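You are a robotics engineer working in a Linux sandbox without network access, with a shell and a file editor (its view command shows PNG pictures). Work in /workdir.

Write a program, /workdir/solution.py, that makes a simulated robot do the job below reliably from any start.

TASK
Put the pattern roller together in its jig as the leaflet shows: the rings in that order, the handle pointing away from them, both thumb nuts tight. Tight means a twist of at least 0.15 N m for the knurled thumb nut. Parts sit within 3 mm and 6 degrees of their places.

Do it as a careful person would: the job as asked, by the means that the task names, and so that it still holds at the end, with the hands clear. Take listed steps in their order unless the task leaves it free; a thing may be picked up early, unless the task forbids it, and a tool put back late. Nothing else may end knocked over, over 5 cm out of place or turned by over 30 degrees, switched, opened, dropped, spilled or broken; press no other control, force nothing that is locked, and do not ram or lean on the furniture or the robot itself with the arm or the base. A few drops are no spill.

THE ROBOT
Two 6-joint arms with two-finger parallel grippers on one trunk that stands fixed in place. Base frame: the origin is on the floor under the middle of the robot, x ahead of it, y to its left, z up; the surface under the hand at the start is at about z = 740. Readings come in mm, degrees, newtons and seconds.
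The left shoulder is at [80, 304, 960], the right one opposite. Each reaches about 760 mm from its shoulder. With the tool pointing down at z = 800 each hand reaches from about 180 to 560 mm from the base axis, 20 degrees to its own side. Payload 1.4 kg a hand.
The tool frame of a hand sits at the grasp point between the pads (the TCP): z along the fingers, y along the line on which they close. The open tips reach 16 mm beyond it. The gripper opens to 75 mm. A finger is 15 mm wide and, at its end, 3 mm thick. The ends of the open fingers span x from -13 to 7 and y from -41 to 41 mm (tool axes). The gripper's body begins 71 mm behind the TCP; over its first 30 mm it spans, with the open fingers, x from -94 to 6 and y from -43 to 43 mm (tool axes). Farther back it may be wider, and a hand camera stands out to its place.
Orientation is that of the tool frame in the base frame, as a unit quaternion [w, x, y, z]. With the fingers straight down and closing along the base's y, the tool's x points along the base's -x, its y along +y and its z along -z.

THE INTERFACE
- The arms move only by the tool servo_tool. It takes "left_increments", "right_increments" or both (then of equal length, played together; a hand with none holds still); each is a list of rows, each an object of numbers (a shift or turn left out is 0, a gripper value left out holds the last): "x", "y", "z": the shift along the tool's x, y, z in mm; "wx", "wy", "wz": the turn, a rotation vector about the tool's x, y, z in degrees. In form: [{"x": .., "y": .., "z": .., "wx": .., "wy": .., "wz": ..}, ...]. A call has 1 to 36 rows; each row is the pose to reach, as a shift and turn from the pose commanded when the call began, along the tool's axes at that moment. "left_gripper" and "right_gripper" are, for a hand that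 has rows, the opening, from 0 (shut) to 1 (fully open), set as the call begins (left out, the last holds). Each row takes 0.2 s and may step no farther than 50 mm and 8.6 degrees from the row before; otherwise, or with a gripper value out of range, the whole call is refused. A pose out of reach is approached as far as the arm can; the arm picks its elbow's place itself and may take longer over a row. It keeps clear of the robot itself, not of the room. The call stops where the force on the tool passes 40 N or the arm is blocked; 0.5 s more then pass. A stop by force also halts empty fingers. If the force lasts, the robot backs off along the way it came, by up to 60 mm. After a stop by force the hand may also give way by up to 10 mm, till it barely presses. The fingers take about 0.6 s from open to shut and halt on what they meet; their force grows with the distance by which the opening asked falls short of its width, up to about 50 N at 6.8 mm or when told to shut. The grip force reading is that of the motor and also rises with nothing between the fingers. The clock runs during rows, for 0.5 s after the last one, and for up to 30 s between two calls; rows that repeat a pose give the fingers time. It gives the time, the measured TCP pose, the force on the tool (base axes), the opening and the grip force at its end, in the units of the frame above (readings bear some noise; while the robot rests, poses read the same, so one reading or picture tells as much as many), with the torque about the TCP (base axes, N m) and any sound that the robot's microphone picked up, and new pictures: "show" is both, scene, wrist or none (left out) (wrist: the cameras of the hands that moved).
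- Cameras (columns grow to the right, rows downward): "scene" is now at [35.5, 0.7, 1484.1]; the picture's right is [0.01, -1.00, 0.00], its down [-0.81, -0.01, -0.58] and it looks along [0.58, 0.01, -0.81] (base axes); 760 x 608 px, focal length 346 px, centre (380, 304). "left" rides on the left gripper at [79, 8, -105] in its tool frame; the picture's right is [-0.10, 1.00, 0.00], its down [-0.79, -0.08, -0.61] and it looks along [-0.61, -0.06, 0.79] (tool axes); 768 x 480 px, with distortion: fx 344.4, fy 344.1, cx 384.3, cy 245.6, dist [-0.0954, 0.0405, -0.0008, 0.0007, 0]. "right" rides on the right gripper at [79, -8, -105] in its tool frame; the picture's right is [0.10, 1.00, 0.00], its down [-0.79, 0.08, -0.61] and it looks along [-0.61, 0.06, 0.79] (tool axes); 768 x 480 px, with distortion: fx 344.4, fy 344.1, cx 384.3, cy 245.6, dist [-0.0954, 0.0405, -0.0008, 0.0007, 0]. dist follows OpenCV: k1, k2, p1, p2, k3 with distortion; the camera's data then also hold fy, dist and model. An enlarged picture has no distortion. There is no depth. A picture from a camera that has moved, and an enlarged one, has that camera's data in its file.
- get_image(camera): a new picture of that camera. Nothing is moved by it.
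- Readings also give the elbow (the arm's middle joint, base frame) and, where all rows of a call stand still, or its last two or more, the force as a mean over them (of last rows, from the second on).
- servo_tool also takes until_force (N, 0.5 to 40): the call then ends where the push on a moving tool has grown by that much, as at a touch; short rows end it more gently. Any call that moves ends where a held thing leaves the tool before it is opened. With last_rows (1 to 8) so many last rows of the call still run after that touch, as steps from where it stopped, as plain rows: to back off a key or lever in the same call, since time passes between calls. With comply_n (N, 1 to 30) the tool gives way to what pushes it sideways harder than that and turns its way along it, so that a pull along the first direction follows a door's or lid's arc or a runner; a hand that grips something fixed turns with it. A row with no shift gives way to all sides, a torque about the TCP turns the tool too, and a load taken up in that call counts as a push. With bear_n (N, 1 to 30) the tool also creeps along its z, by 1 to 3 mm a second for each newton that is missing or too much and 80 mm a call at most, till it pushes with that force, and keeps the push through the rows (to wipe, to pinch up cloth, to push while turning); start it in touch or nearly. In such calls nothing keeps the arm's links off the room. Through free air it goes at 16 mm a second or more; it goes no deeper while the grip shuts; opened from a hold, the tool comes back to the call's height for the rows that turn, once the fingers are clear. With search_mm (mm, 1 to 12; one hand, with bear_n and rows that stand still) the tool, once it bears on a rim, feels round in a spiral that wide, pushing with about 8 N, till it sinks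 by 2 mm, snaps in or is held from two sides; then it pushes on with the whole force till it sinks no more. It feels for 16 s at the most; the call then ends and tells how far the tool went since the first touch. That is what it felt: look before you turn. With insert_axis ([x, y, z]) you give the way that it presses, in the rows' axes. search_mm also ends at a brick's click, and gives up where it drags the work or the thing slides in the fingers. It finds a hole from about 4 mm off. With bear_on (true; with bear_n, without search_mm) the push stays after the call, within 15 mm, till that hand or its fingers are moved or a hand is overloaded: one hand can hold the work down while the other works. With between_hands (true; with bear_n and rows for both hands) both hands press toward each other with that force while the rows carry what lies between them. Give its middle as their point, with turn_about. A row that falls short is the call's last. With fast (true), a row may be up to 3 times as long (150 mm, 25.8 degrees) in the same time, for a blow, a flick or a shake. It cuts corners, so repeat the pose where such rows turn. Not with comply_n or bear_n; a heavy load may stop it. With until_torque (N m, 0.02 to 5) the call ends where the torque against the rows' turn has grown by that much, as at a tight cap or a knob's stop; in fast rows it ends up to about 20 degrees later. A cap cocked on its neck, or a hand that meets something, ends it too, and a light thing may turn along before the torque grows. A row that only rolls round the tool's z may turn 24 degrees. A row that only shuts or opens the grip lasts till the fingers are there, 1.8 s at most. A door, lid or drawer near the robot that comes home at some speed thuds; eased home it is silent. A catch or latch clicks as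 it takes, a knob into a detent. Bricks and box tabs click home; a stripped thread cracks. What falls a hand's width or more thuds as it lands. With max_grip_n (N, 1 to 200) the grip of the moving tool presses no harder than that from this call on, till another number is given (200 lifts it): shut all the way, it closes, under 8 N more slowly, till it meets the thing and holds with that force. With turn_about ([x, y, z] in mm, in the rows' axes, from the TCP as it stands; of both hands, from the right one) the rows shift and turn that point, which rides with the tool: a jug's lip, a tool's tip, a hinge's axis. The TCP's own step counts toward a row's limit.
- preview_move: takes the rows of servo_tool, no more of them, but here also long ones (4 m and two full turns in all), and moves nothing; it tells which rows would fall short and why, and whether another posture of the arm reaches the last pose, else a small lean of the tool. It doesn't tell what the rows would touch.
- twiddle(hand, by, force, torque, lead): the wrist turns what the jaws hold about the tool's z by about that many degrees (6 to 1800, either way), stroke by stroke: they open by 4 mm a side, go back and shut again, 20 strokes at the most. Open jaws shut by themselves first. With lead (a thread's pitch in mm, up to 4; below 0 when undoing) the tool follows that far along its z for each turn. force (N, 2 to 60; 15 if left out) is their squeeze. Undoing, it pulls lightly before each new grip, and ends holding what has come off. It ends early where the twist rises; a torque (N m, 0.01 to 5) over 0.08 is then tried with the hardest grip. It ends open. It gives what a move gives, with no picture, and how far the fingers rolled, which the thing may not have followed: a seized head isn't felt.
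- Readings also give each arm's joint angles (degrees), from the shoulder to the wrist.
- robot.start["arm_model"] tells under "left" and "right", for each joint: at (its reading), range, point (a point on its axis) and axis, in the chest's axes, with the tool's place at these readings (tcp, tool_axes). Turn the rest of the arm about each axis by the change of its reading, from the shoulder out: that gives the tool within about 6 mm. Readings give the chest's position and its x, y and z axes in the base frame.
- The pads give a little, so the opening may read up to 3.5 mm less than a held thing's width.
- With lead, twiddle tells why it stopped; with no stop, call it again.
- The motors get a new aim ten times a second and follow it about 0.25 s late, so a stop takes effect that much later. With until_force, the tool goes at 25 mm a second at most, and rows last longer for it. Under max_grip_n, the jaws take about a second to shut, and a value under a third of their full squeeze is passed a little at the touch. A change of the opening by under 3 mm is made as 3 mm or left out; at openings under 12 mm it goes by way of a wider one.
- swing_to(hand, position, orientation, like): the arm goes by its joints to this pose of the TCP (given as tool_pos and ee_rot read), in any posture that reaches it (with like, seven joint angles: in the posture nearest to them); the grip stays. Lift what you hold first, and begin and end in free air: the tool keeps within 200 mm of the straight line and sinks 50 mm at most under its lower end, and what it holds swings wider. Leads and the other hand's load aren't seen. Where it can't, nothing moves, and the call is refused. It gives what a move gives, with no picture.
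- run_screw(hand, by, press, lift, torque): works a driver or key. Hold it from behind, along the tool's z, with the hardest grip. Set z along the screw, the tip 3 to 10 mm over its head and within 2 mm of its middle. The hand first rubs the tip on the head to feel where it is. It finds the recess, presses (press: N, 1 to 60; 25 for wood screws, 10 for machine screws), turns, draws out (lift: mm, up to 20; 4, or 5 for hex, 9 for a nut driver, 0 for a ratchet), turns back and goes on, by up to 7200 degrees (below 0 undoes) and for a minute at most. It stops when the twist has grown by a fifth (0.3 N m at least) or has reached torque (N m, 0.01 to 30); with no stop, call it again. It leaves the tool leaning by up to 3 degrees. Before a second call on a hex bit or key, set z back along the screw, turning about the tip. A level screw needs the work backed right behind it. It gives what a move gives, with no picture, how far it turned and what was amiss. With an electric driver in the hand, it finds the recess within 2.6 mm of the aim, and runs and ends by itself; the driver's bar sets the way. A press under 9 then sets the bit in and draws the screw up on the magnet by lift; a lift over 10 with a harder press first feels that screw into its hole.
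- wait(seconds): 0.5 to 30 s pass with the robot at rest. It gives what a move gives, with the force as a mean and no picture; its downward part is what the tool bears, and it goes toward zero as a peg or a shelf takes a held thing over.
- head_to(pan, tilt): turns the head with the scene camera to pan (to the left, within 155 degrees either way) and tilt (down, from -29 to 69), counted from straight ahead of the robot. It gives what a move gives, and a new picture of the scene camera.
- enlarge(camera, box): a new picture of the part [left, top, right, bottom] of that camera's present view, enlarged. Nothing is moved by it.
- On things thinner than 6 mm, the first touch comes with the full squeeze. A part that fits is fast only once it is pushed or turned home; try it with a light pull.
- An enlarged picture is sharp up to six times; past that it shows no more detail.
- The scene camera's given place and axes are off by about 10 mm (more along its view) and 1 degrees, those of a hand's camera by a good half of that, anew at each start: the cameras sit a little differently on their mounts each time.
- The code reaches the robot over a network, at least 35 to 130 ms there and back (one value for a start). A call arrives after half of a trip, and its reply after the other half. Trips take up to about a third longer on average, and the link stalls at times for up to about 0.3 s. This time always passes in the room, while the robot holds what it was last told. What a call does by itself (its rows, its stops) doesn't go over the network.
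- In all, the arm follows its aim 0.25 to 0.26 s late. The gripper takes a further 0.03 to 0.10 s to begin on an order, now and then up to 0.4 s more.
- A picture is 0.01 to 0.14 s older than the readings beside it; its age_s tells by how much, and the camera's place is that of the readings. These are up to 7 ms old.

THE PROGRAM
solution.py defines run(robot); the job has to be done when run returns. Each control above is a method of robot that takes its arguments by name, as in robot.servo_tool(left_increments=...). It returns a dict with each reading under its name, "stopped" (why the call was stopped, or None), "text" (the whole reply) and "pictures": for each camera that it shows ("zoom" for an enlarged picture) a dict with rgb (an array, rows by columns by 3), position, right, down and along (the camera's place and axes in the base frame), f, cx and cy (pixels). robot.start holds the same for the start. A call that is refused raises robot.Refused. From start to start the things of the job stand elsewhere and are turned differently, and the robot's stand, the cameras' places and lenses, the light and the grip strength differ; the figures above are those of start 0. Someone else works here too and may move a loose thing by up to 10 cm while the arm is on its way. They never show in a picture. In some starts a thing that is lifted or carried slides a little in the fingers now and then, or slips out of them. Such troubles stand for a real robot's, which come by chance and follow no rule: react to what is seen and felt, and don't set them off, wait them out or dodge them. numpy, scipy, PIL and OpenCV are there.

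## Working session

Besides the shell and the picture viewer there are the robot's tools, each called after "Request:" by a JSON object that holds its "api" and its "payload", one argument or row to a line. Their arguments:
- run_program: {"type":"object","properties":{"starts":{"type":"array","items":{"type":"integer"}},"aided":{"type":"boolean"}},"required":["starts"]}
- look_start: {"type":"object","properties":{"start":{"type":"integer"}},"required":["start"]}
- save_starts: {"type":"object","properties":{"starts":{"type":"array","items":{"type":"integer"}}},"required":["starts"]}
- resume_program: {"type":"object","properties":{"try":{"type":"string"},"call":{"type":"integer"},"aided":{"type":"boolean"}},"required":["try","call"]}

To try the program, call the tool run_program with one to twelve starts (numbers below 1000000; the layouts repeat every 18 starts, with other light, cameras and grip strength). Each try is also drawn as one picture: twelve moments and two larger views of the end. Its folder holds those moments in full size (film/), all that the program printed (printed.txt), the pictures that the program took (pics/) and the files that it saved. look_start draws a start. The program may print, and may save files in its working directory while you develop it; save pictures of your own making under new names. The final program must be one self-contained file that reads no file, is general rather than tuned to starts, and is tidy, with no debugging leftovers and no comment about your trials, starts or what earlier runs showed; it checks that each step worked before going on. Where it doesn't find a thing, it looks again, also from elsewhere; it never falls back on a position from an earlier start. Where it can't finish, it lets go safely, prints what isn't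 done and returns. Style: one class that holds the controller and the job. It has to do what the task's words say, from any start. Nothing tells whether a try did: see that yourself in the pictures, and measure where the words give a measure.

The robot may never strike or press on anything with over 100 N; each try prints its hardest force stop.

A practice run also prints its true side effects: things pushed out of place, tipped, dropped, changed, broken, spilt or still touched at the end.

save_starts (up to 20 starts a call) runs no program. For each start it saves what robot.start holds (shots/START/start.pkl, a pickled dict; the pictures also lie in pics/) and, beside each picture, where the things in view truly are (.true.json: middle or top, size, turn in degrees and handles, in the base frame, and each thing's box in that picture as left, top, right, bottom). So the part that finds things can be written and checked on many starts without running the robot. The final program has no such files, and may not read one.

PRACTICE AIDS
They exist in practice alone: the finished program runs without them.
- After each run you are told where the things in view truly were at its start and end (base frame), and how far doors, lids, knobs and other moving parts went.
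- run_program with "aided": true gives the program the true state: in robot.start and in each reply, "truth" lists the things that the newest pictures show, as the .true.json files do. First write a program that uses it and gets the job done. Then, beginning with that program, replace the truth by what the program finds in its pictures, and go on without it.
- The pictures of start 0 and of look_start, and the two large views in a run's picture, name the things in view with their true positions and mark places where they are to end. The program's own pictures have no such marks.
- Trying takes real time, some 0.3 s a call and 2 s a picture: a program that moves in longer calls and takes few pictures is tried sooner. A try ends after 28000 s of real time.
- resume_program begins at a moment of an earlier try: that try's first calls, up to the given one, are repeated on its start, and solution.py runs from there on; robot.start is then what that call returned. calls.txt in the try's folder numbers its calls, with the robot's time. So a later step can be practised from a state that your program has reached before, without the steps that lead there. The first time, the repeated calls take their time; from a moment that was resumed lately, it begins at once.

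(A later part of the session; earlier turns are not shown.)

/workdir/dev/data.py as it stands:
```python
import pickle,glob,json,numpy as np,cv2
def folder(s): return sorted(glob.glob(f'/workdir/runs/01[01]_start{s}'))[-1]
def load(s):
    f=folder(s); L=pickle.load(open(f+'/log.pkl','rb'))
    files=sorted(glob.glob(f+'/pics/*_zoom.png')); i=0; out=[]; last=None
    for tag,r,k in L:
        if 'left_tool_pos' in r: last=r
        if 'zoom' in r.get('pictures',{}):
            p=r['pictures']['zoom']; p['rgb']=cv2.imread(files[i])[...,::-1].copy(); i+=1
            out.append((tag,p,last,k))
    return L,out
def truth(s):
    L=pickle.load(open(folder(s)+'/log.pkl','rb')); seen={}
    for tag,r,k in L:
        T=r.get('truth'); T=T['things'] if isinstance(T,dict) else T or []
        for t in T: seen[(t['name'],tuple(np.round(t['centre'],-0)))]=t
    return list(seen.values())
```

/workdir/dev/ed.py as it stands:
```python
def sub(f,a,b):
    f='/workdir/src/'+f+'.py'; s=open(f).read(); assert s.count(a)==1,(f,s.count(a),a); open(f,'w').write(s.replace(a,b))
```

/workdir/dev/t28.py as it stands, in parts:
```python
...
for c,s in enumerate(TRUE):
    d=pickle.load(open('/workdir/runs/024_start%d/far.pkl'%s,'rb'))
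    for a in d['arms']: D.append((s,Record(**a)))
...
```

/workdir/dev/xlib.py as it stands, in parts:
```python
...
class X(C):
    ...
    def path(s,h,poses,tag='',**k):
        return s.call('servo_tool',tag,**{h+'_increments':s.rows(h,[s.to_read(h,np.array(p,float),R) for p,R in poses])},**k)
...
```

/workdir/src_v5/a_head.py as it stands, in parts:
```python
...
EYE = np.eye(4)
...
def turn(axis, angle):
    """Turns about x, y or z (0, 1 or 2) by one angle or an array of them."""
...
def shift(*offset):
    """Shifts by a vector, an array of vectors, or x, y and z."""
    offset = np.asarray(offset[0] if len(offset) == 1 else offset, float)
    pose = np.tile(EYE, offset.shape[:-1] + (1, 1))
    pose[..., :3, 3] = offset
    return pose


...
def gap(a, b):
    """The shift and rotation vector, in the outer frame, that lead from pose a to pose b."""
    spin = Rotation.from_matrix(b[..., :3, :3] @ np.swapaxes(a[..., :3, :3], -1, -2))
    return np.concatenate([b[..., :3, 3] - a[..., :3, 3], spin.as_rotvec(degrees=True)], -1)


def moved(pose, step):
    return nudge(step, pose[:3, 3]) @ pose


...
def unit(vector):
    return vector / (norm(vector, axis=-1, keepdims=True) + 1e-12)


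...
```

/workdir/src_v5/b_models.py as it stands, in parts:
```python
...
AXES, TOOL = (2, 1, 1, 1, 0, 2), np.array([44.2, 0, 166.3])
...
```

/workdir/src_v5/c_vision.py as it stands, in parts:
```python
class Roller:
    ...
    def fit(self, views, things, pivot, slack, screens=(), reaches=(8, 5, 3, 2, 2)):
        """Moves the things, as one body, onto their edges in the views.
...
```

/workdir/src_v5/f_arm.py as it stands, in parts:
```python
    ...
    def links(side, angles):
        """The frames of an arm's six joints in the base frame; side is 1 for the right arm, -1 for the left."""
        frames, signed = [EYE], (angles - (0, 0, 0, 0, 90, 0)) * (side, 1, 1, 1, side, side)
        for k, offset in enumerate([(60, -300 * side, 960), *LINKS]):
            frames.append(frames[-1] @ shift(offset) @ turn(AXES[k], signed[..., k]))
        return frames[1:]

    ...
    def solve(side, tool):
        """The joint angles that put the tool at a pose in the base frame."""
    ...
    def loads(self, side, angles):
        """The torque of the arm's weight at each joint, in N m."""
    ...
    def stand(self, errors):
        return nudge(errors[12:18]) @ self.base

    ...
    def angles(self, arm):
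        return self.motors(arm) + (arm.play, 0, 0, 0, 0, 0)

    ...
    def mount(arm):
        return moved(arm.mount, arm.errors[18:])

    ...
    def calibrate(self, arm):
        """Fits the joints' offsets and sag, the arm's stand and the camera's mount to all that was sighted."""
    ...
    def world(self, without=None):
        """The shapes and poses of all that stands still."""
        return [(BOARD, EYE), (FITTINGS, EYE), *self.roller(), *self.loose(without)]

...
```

```bash
cd /workdir && grep -v "travel" runs/021_start5/out.txt | cut -c1-260 | sed -n 1,75p
```

```text
===== step 12 nut time 642.8 real 910 
       plan nut left q0.93 open 39 [ 97.5 -84.8  17.4] h-110 l45 r0 
 647.4 take_bearings: left True off [-8.1  1.  -0.7 -0.1  0.2 -0.3] bias [-7.7  2.4  0.8  0.   0.1 -0.2] [48 82]
 647.4 inspect: nut [ 96.4 -87.9   7.1] ax[-0. -0.] yaw0.2 moved [ 0.4  1.2 -0.   0.   0.  -0. ] #1 TRUE [ 96. -89.   7.] t0 y-69.0 [80]
 651.0 inspect: nut [ 96.9 -89.1   7.1] ax[-0. -0.] yaw0.2 moved [ 0.5 -1.2 -0.  -0.   0.  -0. ] #2 TRUE [ 96. -89.   7.] t0 y-69.0 [82]
 656.1 check_hold:  slid [-0.5 -0.1  0.4  0.1] w 22.9 F [-1.  2. -1.] #3 TRUE [ 95. -89.  29.] t0 y-69.0 [83]
 656.1 pick: True [80 82 83]
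 659.3 take_bearings: left True off [ 7.2 -2.8 -1.4 -0.1  0.1  0.3] bias [ 0.1 -0.2 -0.4 -0.1  0.2  0.1] [84]
 659.3 check_aim: [  7.1  20.4 156.5] ax[ 0.4 -0.2] yaw10.4 corr [-0.2 -0.2 -0.8] slid [-0.1  0.1  0.1  0. ] F [ 4. -1.  1.] #4 TRUE [  7.  21. 158.] t0 y-59.0 [79 69]
 661.1 check_aim: [  0.7  25.9 153.3] ax[0.3 0. ] yaw10.0 corr [ 0.1  0.1 -0.1] slid [ 0.  -0.1 -0.   0. ] F [ 3. -2. -1.] #5 TRUE [  0.  26. 154.] t0 y-59.0 [82 73]
 662.6 check_aim: [ -0.1  25.3 152.6] ax[-0.2  0. ] yaw10.0 corr [-0.8 -0.1  0.3] slid [ 0. -0. -0. -0.] F [ 6. -2. -0.] #6 TRUE [  0.  24. 153.] t1 y-59.0 [81 75]
 664.8 check_hold: SINK [ -1.   22.8 146. ] ax[-0.6  0.3] yaw10.0 slid [-1.2 -0.1  1.7 -0.2] w 22.9 F [-0.  0.  1.] #7 TRUE [  0.  24. 147.] t1 y-59.0 [85]
 666.2 check_hold: SINK [ -0.6  23.6 144.1] ax[-0.4  0.3] yaw9.7 slid [-0.  -0.1  0.  -0. ] w 22.9 F [ 1. -1.  1.] #8 TRUE [  0.  26. 145.] t1 y-59.0 [81]
       release at [ 35.9  51.  154.7] h-100 l45 r1 [ 34.4  43.6 144.1] ax[-0.4  0.3] yaw9.7
 669.4 find_on_rod: 7.476755593501764 score 0.61 at seat 0.16 median 0.26 #9 TRUE [  0.  25. 142.] t0 y-60.0 [41]
 669.4 plan_strokes: q2.02 left lean 10 [ 30. -90.] 
 676.4 take_bearings: left True off [ 0.5  1.   0.4  0.3 -0.5  0.1] bias [-0.1  0.8  0.3 -0.  -0.1 -0. ] [88]
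 676.4 find_on_rod: 6.076957268268245 score 0.81 at seat 0.26 median 0.66 #10 TRUE [  0.  25. 142.] t0 y-60.0 [84]
 676.4 sight_nut: height 6.08 [88 92 84]
 693.8 stroke: (15, 0.12, 5.0) None | at [  0.1  26.  144.1] h-90 l10 r0 T [-4. -9.  6.] F [-1.  0. -3.] w 23.2 None TRUE [ 0.  0. 71.] t0 y-91.0 | TRUE [ 0.  0. 71.] t0 y-91.0 
 709.3 stroke: (15, 0.12, 5.0) None | at [  0.3  25.8 144.4] h-90 l10 r0 T [1. 3. 6.] F [ 7. -3.  1.] w 22.0 None TRUE [ 0.  0. 71.] t0 y-91.0 | TRUE [ 0.  0. 71.] t0 y-91.0 
 723.9 stroke: (15, 0.12, 5.0) None | at [  0.7  26.  144.5] h-90 l10 r0 T [0. 5. 2.] F [ 4. -2.  2.] w 23.2 None TRUE [ 0.  0. 71.] t0 y-91.0 | TRUE [ 0.  0. 71.] t0 y-91.0 
 723.9 take_bearings: left True off [-0.1 -0.5  0.6  0.   0.2  0.2] bias [ 0.2  0.5  0.1 -0.1  0.   0. ] [90]
 723.9 find_on_rod: 5.308871187485323 score 0.74 at seat 0.22 median 0.44 #11 TRUE [  0.  25. 141.] t0 y-53.0 [76]
 723.9 sight_nut: height 5.31 [90 92 76]
 739.3 stroke: (15, 0.12, 5.0) None | at [  0.4  25.1 143.9] h-89 l9 r1 T [-1. -1.  3.] F [ 3. -2. -1.] w 23.0 None TRUE [ 0.  0. 71.] t0 y-91.0 | TRUE [ 0.  0. 71.] t0 y-91.0 
 754.8 stroke: (15, 0.12, 5.0) None | at [  1.   24.9 143.5] h-90 l10 r-0 T [-5.  0.  2.] F [-2.  2. -1.] w 22.0 None TRUE [ 0.  0. 71.] t0 y-91.0 | TRUE [ 0.  0. 71.] t0 y-91.0 
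 768.9 stroke: (15, 0.12, 5.0) None | at [  0.9  24.6 144.4] h-90 l10 r0 T [-3.  0.  5.] F [ 2. -1. -0.] w 23.2 None TRUE [ 0.  0. 71.] t0 y-91.0 | TRUE [ 0.  0. 71.] t0 y-91.0 
 768.9 take_bearings: left True off [-0.1  0.6  0.2 -0.2  0.  -0.1] bias [ 0.6  0.5 -0.3  0.   0.   0.1] [89]
 768.9 find_on_rod: 4.2707983072050695 score 0.73 at seat 0.31 median 0.37 #12 TRUE [  0.  25. 140.] t0 y-51.0 [86]
 768.9 sight_nut: height 4.27 [89 92 86]
 784.1 stroke: (15, 0.12, 5.0) None | at [  1.4  25.7 143.4] h-90 l10 r0 T [ 1. -2.  4.] F [-2.  2.  0.] w 22.9 None TRUE [ 0.  0. 71.] t0 y-91.0 | TRUE [ 0.  0. 71.] t0 y-91.0 
 788.2 reach: miss [-1.1  0.8 -0.9 -0.1  0.  -0.1] 
 802.0 stroke: (15, 0.12, 5.0) None | at [  1.2  25.1 143.1] h-89 l10 r0 T [3. 0. 5.] F [ 4. -2. -0.] w 22.0 None TRUE [ 0.  0. 71.] t0 y-91.0 | TRUE [ 0.  0. 71.] t0 y-91.0 
 817.5 stroke: (15, 0.12, 5.0) None | at [  1.7  25.1 143.2] h-89 l10 r0 T [-4. -9.  8.] F [-3.  2. -0.] w 23.2 None TRUE [ 0.  0. 71.] t0 y-91.0 | TRUE [ 0.  0. 71.] t0 y-91.0 
 817.5 take_bearings: left True off [-0.2  0.3  0.  -0.2 -0.  -0.1] bias [ 0.5  0.6 -0.5  0.   0.   0.2] [90]
 817.5 find_on_rod: 3.287559859455655 score 0.76 at seat 0.62 median 0.52 #13 TRUE [  0.  25. 139.] t0 y-48.0 [89]
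 817.5 sight_nut: height 3.29 [90 93 89]
 833.7 stroke: (15, 0.12, 5.0) None | at [  1.1  25.8 140.9] h-89 l10 r0 T [-2.  0.  4.] F [ 2. -0.  1.] w 22.0 None TRUE [ 0.  0. 71.] t0 y-91.0 | TRUE [ 0.  0. 71.] t0 y-91.0 
 848.8 stroke: (15, 0.12, 5.0) None | at [  0.6  25.4 141.6] h-90 l10 r-0 T [-2. -6.  5.] F [ 2. -0. -0.] w 23.0 None TRUE [ 0.  0. 71.] t0 y-91.0 | TRUE [ 0.  0. 71.] t0 y-91.0 
 863.7 stroke: (15, 0.12, 5.0) None | at [  0.8  26.6 141.3] h-89 l10 r0 T [ 2. -8.  6.] F [-2.  3. -0.] w 23.0 None TRUE [ 0.  0. 71.] t0 y-91.0 | TRUE [ 0.  0. 71.] t0 y-91.0 
 863.7 take_bearings: left True off [-0.5 -0.2  0.3 -0.2 -0.1 -0.3] bias [ 0.3  0.2 -0.5 -0.  -0.1 -0. ] [89]
 863.7 find_on_rod: 0.5530738711890137 score 0.72 at seat 0.72 median 0.20 #14 TRUE [  0.  25. 138.] t0 y-36.0 [44]
 863.7 sight_nut: height 0.55 [89 91 44]
 880.2 stroke: (15, 0.12, 5.0) None | at [  1.1  25.7 138.8] h-90 l10 r0 T [-1. -1.  4.] F [1. 0. 1.] w 22.0 None TRUE [ 0.  0. 71.] t0 y-91.0 | TRUE [ 0.  0. 71.] t0 y-91.0 
 894.6 stroke: (15, 0.12, 5.0) None | at [  0.7  24.1 139.1] h-90 l10 r0 T [-1.  2.  6.] F [-3.  2.  0.] w 23.0 None TRUE [ 0.  0. 71.] t0 y-91.0 | TRUE [ 0.  0. 71.] t0 y-91.0 
 908.8 stroke: (15, 0.12, 5.0) None | at [  1.4  25.9 139.5] h-90 l10 r0 T [-7. -4.  3.] F [ 3. -1. -1.] w 22.0 None TRUE [ 0.  0. 71.] t0 y-91.0 | TRUE [ 0.  0. 71.] t0 y-91.0 
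 908.8 take_bearings: left True off [-0.4  0.5  0.7 -0.1 -0.  -0.2] bias [ 0.2  0.3 -0.2 -0.  -0.1  0. ] [88]
 908.8 find_on_rod: 1.2162615426432808 score 0.73 at seat 0.71 median 0.28 #15 TRUE [  0.  25. 137.] t0 y-22.0 [83]
 908.8 sight_nut: height 1.22 [88 91 83]
 924.2 stroke: (15, 0.12, 5.0) None | at [  0.9  25.5 139.5] h-90 l10 r0 T [11.  7.  4.] F [ 6. -4.  1.] w 23.0 None TRUE [ 0.  0. 71.] t0 y-91.0 | TRUE [ 0.  0. 71.] t0 y-91.0 
 938.2 stroke: (15, 0.12, 5.0) None | at [  1.1  24.5 140.1] h-89 l10 r-0 T [2. 2. 3.] F [ 2. -1.  1.] w 23.0 None TRUE [ 0.  0. 71.] t0 y-91.0 | TRUE [ 0.  0. 71.] t0 y-91.0 
 952.9 stroke: (15, 0.12, 5.0) None | at [  0.6  25.6 139.8] h-90 l10 r0 T [2. 5. 4.] F [-2.  2.  2.] w 21.8 None TRUE [ 0.  0. 71.] t0 y-91.0 | TRUE [ 0.  0. 71.] t0 y-91.0 
 952.9 take_bearings: left True off [-0.4  0.2  0.1 -0.1  0.  -0.2] bias [ 0.   0.1 -0.6  0.2  0.   0. ] [89]
 952.9 find_on_rod: 0.17510202517715356 score 0.72 at seat 0.72 median 0.22 #16 TRUE [  0.  25. 136.] t0 y-21.0 [86]
 952.9 sight_nut: height 0.18 [89 89 86]
 969.1 stroke: (15, 0.12, 5.0) None | at [  0.8  24.1 138.4] h-89 l10 r-0 T [3. 1. 3.] F [ 2. -2.  3.] w 22.7 None TRUE [ 0.  0. 71.] t0 y-91.0 | TRUE [ 0.  0. 71.] t0 y-91.0 
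 973.2 reach: miss [ 0.  -0.5 -1.5 -0.2  0.  -0.3] 
 978.4 stroke: (15, 0.12, 5.0) 7.5 | at [  0.8  25.4 139.3] h23 l10 r0 T [-3. -3. -6.] F [-4.  2.  0.] w 22.9 stopped in row 3 (left hand): the torque grew by the amount asked; the commanded pose is now the measured one TRUE [ 0.  0. 71.] t0 y-91.0 | TRUE [ 0.
 978.4 take_bearings: left True off [ 0.5  0.6  1.1 -0.5  0.1 -0.3] bias [ 0.7  0.6 -0.1 -0.   0.1  0. ] [88]
 978.4 find_on_rod: 0.19317065539706846 score 0.74 at seat 0.74 median 0.22 #17 TRUE [  0.  25. 136.] t0 y-123.0 [88]
 978.4 sight_nut: height 0.19 [88 95 88]
 988.0 stroke: (45, 0.25, 1.2) 7.5 | at [ -0.1  24.  139. ] h22 l10 r-0 T [-14.  -2.   1.] F [ 3. -1.  2.] w 21.8 stopped in row 11 (left hand): the torque grew by the amount asked; the commanded pose is now the measured one TRUE [ 0.  0. 71.] t0 y-91.0 | TRUE
===== step 13 nut time 989.4 real 2596 TRUE [ 0.  0. 71.] t0 y-91.0
       plan nut left q0.68 open 39 [ 92.4 -28.5  18.6] h61 l-35 r-0 
 996.5 take_bearings: left True off [-11.2   2.6  -0.2   0.4   0.2  -0.5] bias [-9.9  3.3 -0.2  0.   0.3  0.1] [32 70 69]
 996.5 inspect: nut [ 91.  -31.4   7.1] ax[0. 0.] yaw0.6 moved [ 0.1 -0.2  0.  -0.   0.  -0. ] #18 TRUE [ 91. -31.   7.] t0 y-126.0 [95]
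 999.5 inspect: nut [ 91.7 -31.4   7.1] ax[-0. -0.] yaw0.6 moved [ 0.7 -0.1 -0.   0.  -0.   0. ] #19 TRUE [ 91. -31.   7.] t0 y-126.0 [90]
1006.6 check_hold:  slid [-2.6 -0.2  1.8 -1.3] w 22.9 F [ 6. -2. -1.] #20 TRUE [ 92. -31.  30.] t0 y-126.0 [85]
1006.6 pick: True [95 90 85]
1006.6 allowed: NO 
1006.6 go_to: NO 
1011.0 take_bearings: left True off [ 9.5 -2.7 -0.7 -0.2 -0.1 -0.1] bias [ 0.2  0.4 -0.6 -0.1  0.2  0. ] [92]
1011.0 check_aim: [  8.9 -27.3 157. ] ax[ 1.4 -0.3] yaw10.1 corr [-0.  -0.3  0.1] slid [ 0.1  0.2 -0.1  0.5] F [ 4. -1.  0.] #21 TRUE [  8. -27. 157.] t1 y-117.0 [94 95]
1013.1 check_aim: [  0.9 -25.7 151.2] ax[-0.6 -0.4] yaw10.5 corr [ 0.6 -0.3 -0.8] slid [-0.1 -0.1 -0.  -0.9] F [ 3. -1. -2.] #22 TRUE [  0. -25. 152.] t1 y-117.0 [ 94 100]
```

```bash
cd /workdir && python - <<'E'
import sys; sys.path.insert(0,'dev')
from ed import sub
sub('b_models','''# Its errors: joint offsets, joint sag per N m, the stand's pose and the camera's mount.
USUAL_ERRORS = np.r_[np.zeros(6), 0, .04, .05, .7, .9, 1.2, np.zeros(12)]
ERROR_SPREAD = np.array([.5, .7, 1.2, 2, 2, 3.5, .01, .1, .3, .4, .5, 1, 12, 12, 12, 1, 1, 1, 6, 6, 6, .5, .5, .5])
''','''# Its errors: joint offsets, joint sag per N m, the stand's pose, the camera's mount, and the part of the stand's
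# shift that fades near full stretch, where it would take the elbow more than the fading turn.
USUAL_ERRORS = np.r_[np.zeros(6), 0, .04, .05, .7, .9, 1.2, np.zeros(15)]
ERROR_SPREAD = np.r_[.5, .7, 1.2, 2, 2, 3.5, .01, .1, .3, .4, .5, 1, np.repeat([12, 1, 6, .5, 12], 3)]
FADING_TURN = np.radians(8)
''')
sub('f_arm','''    def forward(self, arm, angles, errors=None, loads=None):
        """Where the tool truly is, in the world, at these joint readings."""
        errors = arm.errors if errors is None else errors
        bent = angles + errors[:6] + errors[6:12] * (self.loads(arm.side, angles) if loads is None else loads)
        return self.stand(errors) @ self.links(arm.side, bent)[-1] @ shift(TOOL)

    def backward(self, arm, tool):
        """The joint readings at which the tool is at a pose in the world."""
        bent = self.solve(arm.side, inv(arm.bias @ self.stand(arm.errors)) @ tool) - arm.errors[:6]
        return bent - arm.errors[6:12] * self.loads(arm.side, bent)
''','''    @staticmethod
    def faded(frames, errors):
        """The shift that the hand has lost by the arm's stretch."""
        shoulder, elbow, wrist = (frame[..., :3, 3] for frame in frames[1:4])
        turning = abs((wrist - shoulder) @ errors[24:]) / (norm(np.cross(elbow - shoulder, wrist - elbow), axis=-1) + 1)
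        return errors[24:] * (1 - FADING_TURN / np.maximum(turning, FADING_TURN))[..., None]

    def forward(self, arm, angles, errors=None, loads=None):
        """Where the tool truly is, in the world, at these joint readings."""
        errors = arm.errors if errors is None else errors
        bent = angles + errors[:6] + errors[6:12] * (self.loads(arm.side, angles) if loads is None else loads)
        frames = self.links(arm.side, bent)
        return self.stand(errors) @ shift(-self.faded(frames, errors)) @ frames[-1] @ shift(TOOL)

    def backward(self, arm, tool):
        """The joint readings at which the tool is at a pose in the world."""
        tool = inv(arm.bias @ self.stand(arm.errors)) @ tool
        bent = self.solve(arm.side, tool)
        for _ in range(4):
            faded = self.faded(self.links(arm.side, bent), arm.errors)
            if not faded.any():
                break
            bent = self.solve(arm.side, shift(faded) @ tool)
        bent = bent - arm.errors[:6]
        return bent - arm.errors[6:12] * self.loads(arm.side, bent)
''')
sub('f_arm','moved(arm.mount, arm.errors[18:])\n\n    def new','moved(arm.mount, arm.errors[18:24])\n\n    def new')
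sub('f_arm','mount = moved(arm.mount, errors[18:])','mount = moved(arm.mount, errors[18:24])')
sub('f_arm','arm.errors[18:] = gap','arm.errors[18:24] = gap')
sub('f_arm','''        arm.errors = least_squares(misses, arm.errors, method='lm').x
''','''        guesses, miss = [arm.errors], gap(cameras[-1], self.forward(arm, angles[-1]) @ self.mount(arm))[:3]
        if angles[-1, 2] < 60 and norm(miss) > 2.5:
            guesses.append(np.r_[arm.errors[:24], miss + 10 * unit(miss)])
        arm.errors = min((least_squares(misses, guess, method='lm') for guess in guesses), key=lambda fit: fit.cost).x
''')
sub('z_debug',"str(arm.errors[18:])","str(arm.errors[18:24])")
E
cd dev && cat > t30.py <<'E'
from lab import *
import pickle
np.set_printoptions(precision=1)
for s in (5,27,19,21,25):
    d=pickle.load(open('/workdir/runs/024_start%d/far.pkl'%s,'rb'))
    r=Roller.__new__(Roller); r.base=d['base']
    for a in d['arms']:
        a=Record(**a); S=a.sights; a.errors=np.r_[a.errors,0,0,0]; a.sights=S[:4]; a.bias=EYE
        far=[x for x in S[4:] if x[0][2]<42]; far.sort(key=lambda x:x[0][0])
        def rep(tag):
            G=np.array([norm(gap(r.forward(a,q)@r.mount(a),cam)[:3]) for q,cam,w in S]); B=np.array([abs(r.backward(a,r.forward(a,q))-q).max() for q,cam,w in S]); B2=np.array([norm(gap(r.forward(a,r.backward(a,r.forward(a,q))),r.forward(a,q))[:3]) for q,cam,w in S])
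            print('  ',tag,'rms %.1f max %.1f'%(np.sqrt((G**2).mean()),G.max()),a.errors[24:],'inverse',B.max().round(2),B2.max().round(2))
        print(s,a.name,[x[0][[0,2]].round() for x in far[:1]+far[-1:]]); r.calibrate(a); rep('4')
        for x in far[-1:]+far[:1]: a.sights.append(x); t0=time.time(); r.calibrate(a); rep('%.1fs'%(time.time()-t0))
        for x in S[4:]:
            if not any(x is y for y in a.sights): a.sights.append(x); r.calibrate(a)
        rep('all')
E
python t30.py
```

```text
5 left [array([ 7., 38.]), array([60., 31.])]
   4 rms 7.5 max 15.5 [0. 0. 0.] inverse 0.05 0.28
   0.1s rms 2.2 max 5.2 [16.6 -7.3 -1.8] inverse 0.6 0.34
   0.2s rms 2.2 max 5.3 [20.8 -5.  -4.6] inverse 0.72 0.4
   all rms 1.7 max 3.7 [18.6 -6.9 -3.8] inverse 0.7 0.44
5 right []
   4 rms 1.3 max 2.6 [0. 0. 0.] inverse 0.0 0.02
   all rms 1.1 max 1.8 [0. 0. 0.] inverse 0.02 0.1
27 left [array([-11.,  34.]), array([41., 30.])]
   4 rms 5.5 max 13.0 [0. 0. 0.] inverse 0.01 0.02
   0.2s rms 2.6 max 5.2 [-14.4  -0.2   3.5] inverse 0.96 1.3
   0.2s rms 1.8 max 3.7 [-16.3  -4.    6.7] inverse 0.87 0.97
   all rms 1.4 max 2.5 [-17.8  -4.    7.1] inverse 0.86 0.95
27 right [array([27., 34.]), array([56., 40.])]
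   4 rms 2.4 max 4.8 [0. 0. 0.] inverse 0.02 0.09
   0.2s rms 1.5 max 2.9 [0. 0. 0.] inverse 0.01 0.05
   0.2s rms 1.5 max 2.7 [0. 0. 0.] inverse 0.01 0.05
   all rms 1.1 max 2.5 [-12.2   7.6   0.6] inverse 0.04 0.08
19 left [array([-5., 40.]), array([48., 42.])]
   4 rms 1.5 max 2.8 [0. 0. 0.] inverse 0.0 0.01
   0.1s rms 1.4 max 2.4 [0. 0. 0.] inverse 0.0 0.01
   0.1s rms 1.3 max 2.7 [0. 0. 0.] inverse 0.0 0.01
   all rms 1.1 max 2.2 [0. 0. 0.] inverse 0.01 0.02
19 right [array([14., 29.]), array([54., 37.])]
   4 rms 7.2 max 17.4 [0. 0. 0.] inverse 0.01 0.03
   0.1s rms 7.4 max 17.7 [0. 0. 0.] inverse 0.01 0.04
   0.1s rms 2.0 max 4.8 [ 17.2 -13.2   2.6] inverse 1.43 0.52
   all rms 1.7 max 5.5 [ 18.9 -10.6   1.5] inverse 1.61 0.56
21 left [array([33., 37.]), array([33., 37.])]
   4 rms 1.5 max 2.6 [0. 0. 0.] inverse 0.0 0.02
   0.1s rms 1.1 max 2.0 [0. 0. 0.] inverse 0.01 0.04
   0.1s rms 1.1 max 2.2 [0. 0. 0.] inverse 0.01 0.04
   all rms 0.9 max 1.5 [0. 0. 0.] inverse 0.01 0.03
21 right [array([-8., 33.]), array([42., 36.])]
   4 rms 2.2 max 6.6 [0. 0. 0.] inverse 0.01 0.05
   0.1s rms 2.1 max 6.9 [0. 0. 0.] inverse 0.01 0.02
   0.2s rms 1.5 max 2.5 [  8.4 -11.9   0.9] inverse 0.16 0.13
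   all rms 1.2 max 2.2 [  7.  -14.9   3.9] inverse 0.18 0.16
25 left [array([-1., 33.]), array([47., 41.])]
   4 rms 1.7 max 3.2 [0. 0. 0.] inverse 0.01 0.06
   0.1s rms 1.2 max 2.5 [0. 0. 0.] inverse 0.01 0.05
   0.1s rms 1.2 max 2.5 [0. 0. 0.] inverse 0.01 0.05
   all rms 0.9 max 2.0 [0. 0. 0.] inverse 0.01 0.04
25 right [array([-1., 34.]), array([19., 35.])]
   4 rms 1.4 max 2.8 [0. 0. 0.] inverse 0.01 0.02
   0.2s rms 1.5 max 3.4 [0. 0. 0.] inverse 0.0 0.01
   0.1s rms 1.3 max 2.9 [0. 0. 0.] inverse 0.0 0.01
   all rms 1.1 max 2.2 [0. 0. 0.] inverse 0.01 0.06
```

```bash
cd /workdir && sed -n 612,640p runs/021_start5/calls.txt | cut -c1-200; grep -c . runs/020_start5/calls.txt; awk '{print $4}' runs/020_start5/calls.txt | sort | uniq -c
```

```text
612 666.3 s enlarge
613 667.4 s servo_tool
614 669.4 s servo_tool
615 669.5 s enlarge
616 670.2 s preview_move
617 675.4 s servo_tool
618 675.5 s preview_move
619 676.4 s servo_tool
620 676.5 s enlarge
621 676.8 s enlarge
622 678.9 s servo_tool
623 680.4 s servo_tool
624 688.6 s servo_tool
625 689.6 s servo_tool
626 693.8 s servo_tool
627 694.8 s servo_tool
628 696.4 s servo_tool
629 704.0 s servo_tool
630 705.0 s servo_tool
631 709.3 s servo_tool
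632 710.3 s servo_tool
633 711.7 s servo_tool
634 718.7 s servo_tool
635 719.7 s servo_tool
636 723.9 s servo_tool
637 724.0 s enlarge
638 724.3 s enlarge
639 726.1 s servo_tool
640 734.3 s servo_tool
626
    283 enlarge
      4 head_to
     16 preview_move
    323 servo_tool
```

```bash
cd /workdir && grep -n "self.frame\|self.roller\|self.loose\|self.world\|self.seated" src/[a-y]*.py | cut -c1-190
```

```text
src/e_parts.py:152:        poses = [self.frame @ shift(rise * UP) @ step.pose for rise in rises]
src/f_arm.py:152:        screens += self.roller([step for step in self.seated if step.name == 'handle'])[1:]
src/f_arm.py:153:        things = [(BOARD, EYE), (FITTINGS, EYE), *self.loose(),
src/f_arm.py:154:                  *self.roller([step for step in self.seated if step.name != 'handle'])]
src/f_arm.py:177:        seated = self.seated if seated is None else seated
src/f_arm.py:178:        return [(FRAME, self.frame)] + [(KINDS[step.name].form, self.frame @ step.pose) for step in seated]
src/f_arm.py:182:        return [(BOARD, EYE), (FITTINGS, EYE), *self.roller(), *self.loose(without)]
src/g_plan.py:30:        return self.stamp(self.room, self.roller(seated) + self.loose(without), MARGINS / 2)
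src/g_plan.py:115:        tools = (self.frame @ step.pose @ known.twins)[None] @ grasps[:, None]
src/i_look.py:25:        screens, earlier, self.parts = [(FITTINGS, EYE), *self.roller()], self.parts, []
src/i_look.py:30:            for _, pose in self.detect(view, name, self.missing(name), screens + self.loose()):
src/i_look.py:33:            if self.missing(part.name) and self.colour_share(view, part.name, part.pose, screens + self.loose()) is None:
src/i_look.py:37:        return KINDS[name].count - sum(thing.name == name for thing in self.parts + self.seated)
src/i_look.py:76:            for _, pose in self.detect(view, name, 1, self.world()[1:] + self.fingers(arm)):
src/i_look.py:88:        pose = self.refine(view, part.name, [part.pose], self.world(part)[1:] + self.fingers(arm))
src/i_look.py:101:        screens = self.fingers(arm) + self.roller()
src/i_look.py:123:        things = [(FITTINGS, EYE), *self.roller([step for step in self.seated if step.name == 'plate'])]
src/i_look.py:124:        screens = screens + self.fingers(arm) + self.roller([step for step in self.seated if step.name != 'plate'])[1:]
src/i_look.py:125:        slide, pivot = self.seek(view, things, 3, screens)[1], self.frame[:3, :] @ (0, 0, SHOULDER + 10, 1)
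src/i_look.py:136:        view = self.close_view(arm, arm.held.name, self.tool(arm) @ arm.held.pose, carry(self.frame, ROD_ENDS))
src/j_work.py:31:        return min(norm((inv(self.frame) @ pose)[:2, 3] - (0, y)) for y in (ROUND_ROD, 0, SQUARE_ROD)) < 5
src/j_work.py:90:            tool = self.frame @ shift(0, 0, underside + known.half - seat[2, 3]) @ seat @ inv(arm.held.pose)
src/j_work.py:94:            return (inv(self.frame) @ self.tool(arm) @ arm.held.pose)[2, 3] - known.half
src/j_work.py:137:        view = self.close_view(arm, step.name, self.frame @ step.pose, corners)
src/j_work.py:138:        pose = self.find_on_rod(view, step, self.world(part)[1:] + self.fingers(arm))
src/k_nuts.py:15:                top, bottom = (self.around(pose, lean, headings) for pose in (part.pose, self.frame @ step.pose))
src/k_nuts.py:27:        view = self.close_view(arm, 'nut', part.pose, carry(self.frame, ROD_ENDS))
src/k_nuts.py:28:        self.sight_rods(arm, arm.bias, view, self.loose())
src/k_nuts.py:29:        pose = self.find_on_rod(view, step, self.world(part)[1:] + self.fingers(arm))
src/k_nuts.py:33:        return pose[2, 3] - (self.frame @ step.pose)[2, 3]
src/y_main.py:6:        self.base, self.frame = shift(-480, 0, -BOARD_HEIGHT), JIG
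src/y_main.py:7:        self.parts, self.seated, self.shunned = [], [], []
src/y_main.py:31:            offset = part.pose[:3, 3] - (self.frame @ step.pose)[:3, 3]
src/y_main.py:42:                self.seated.append(step)
src/y_main.py:52:                if self.on_rod(pose) and pose[2, 3] - KINDS[name].half < STEPS[len(self.seated)].rims[-1] - 5:
src/y_main.py:84:        left = [step.name for step in STEPS[len(self.seated):]]
```

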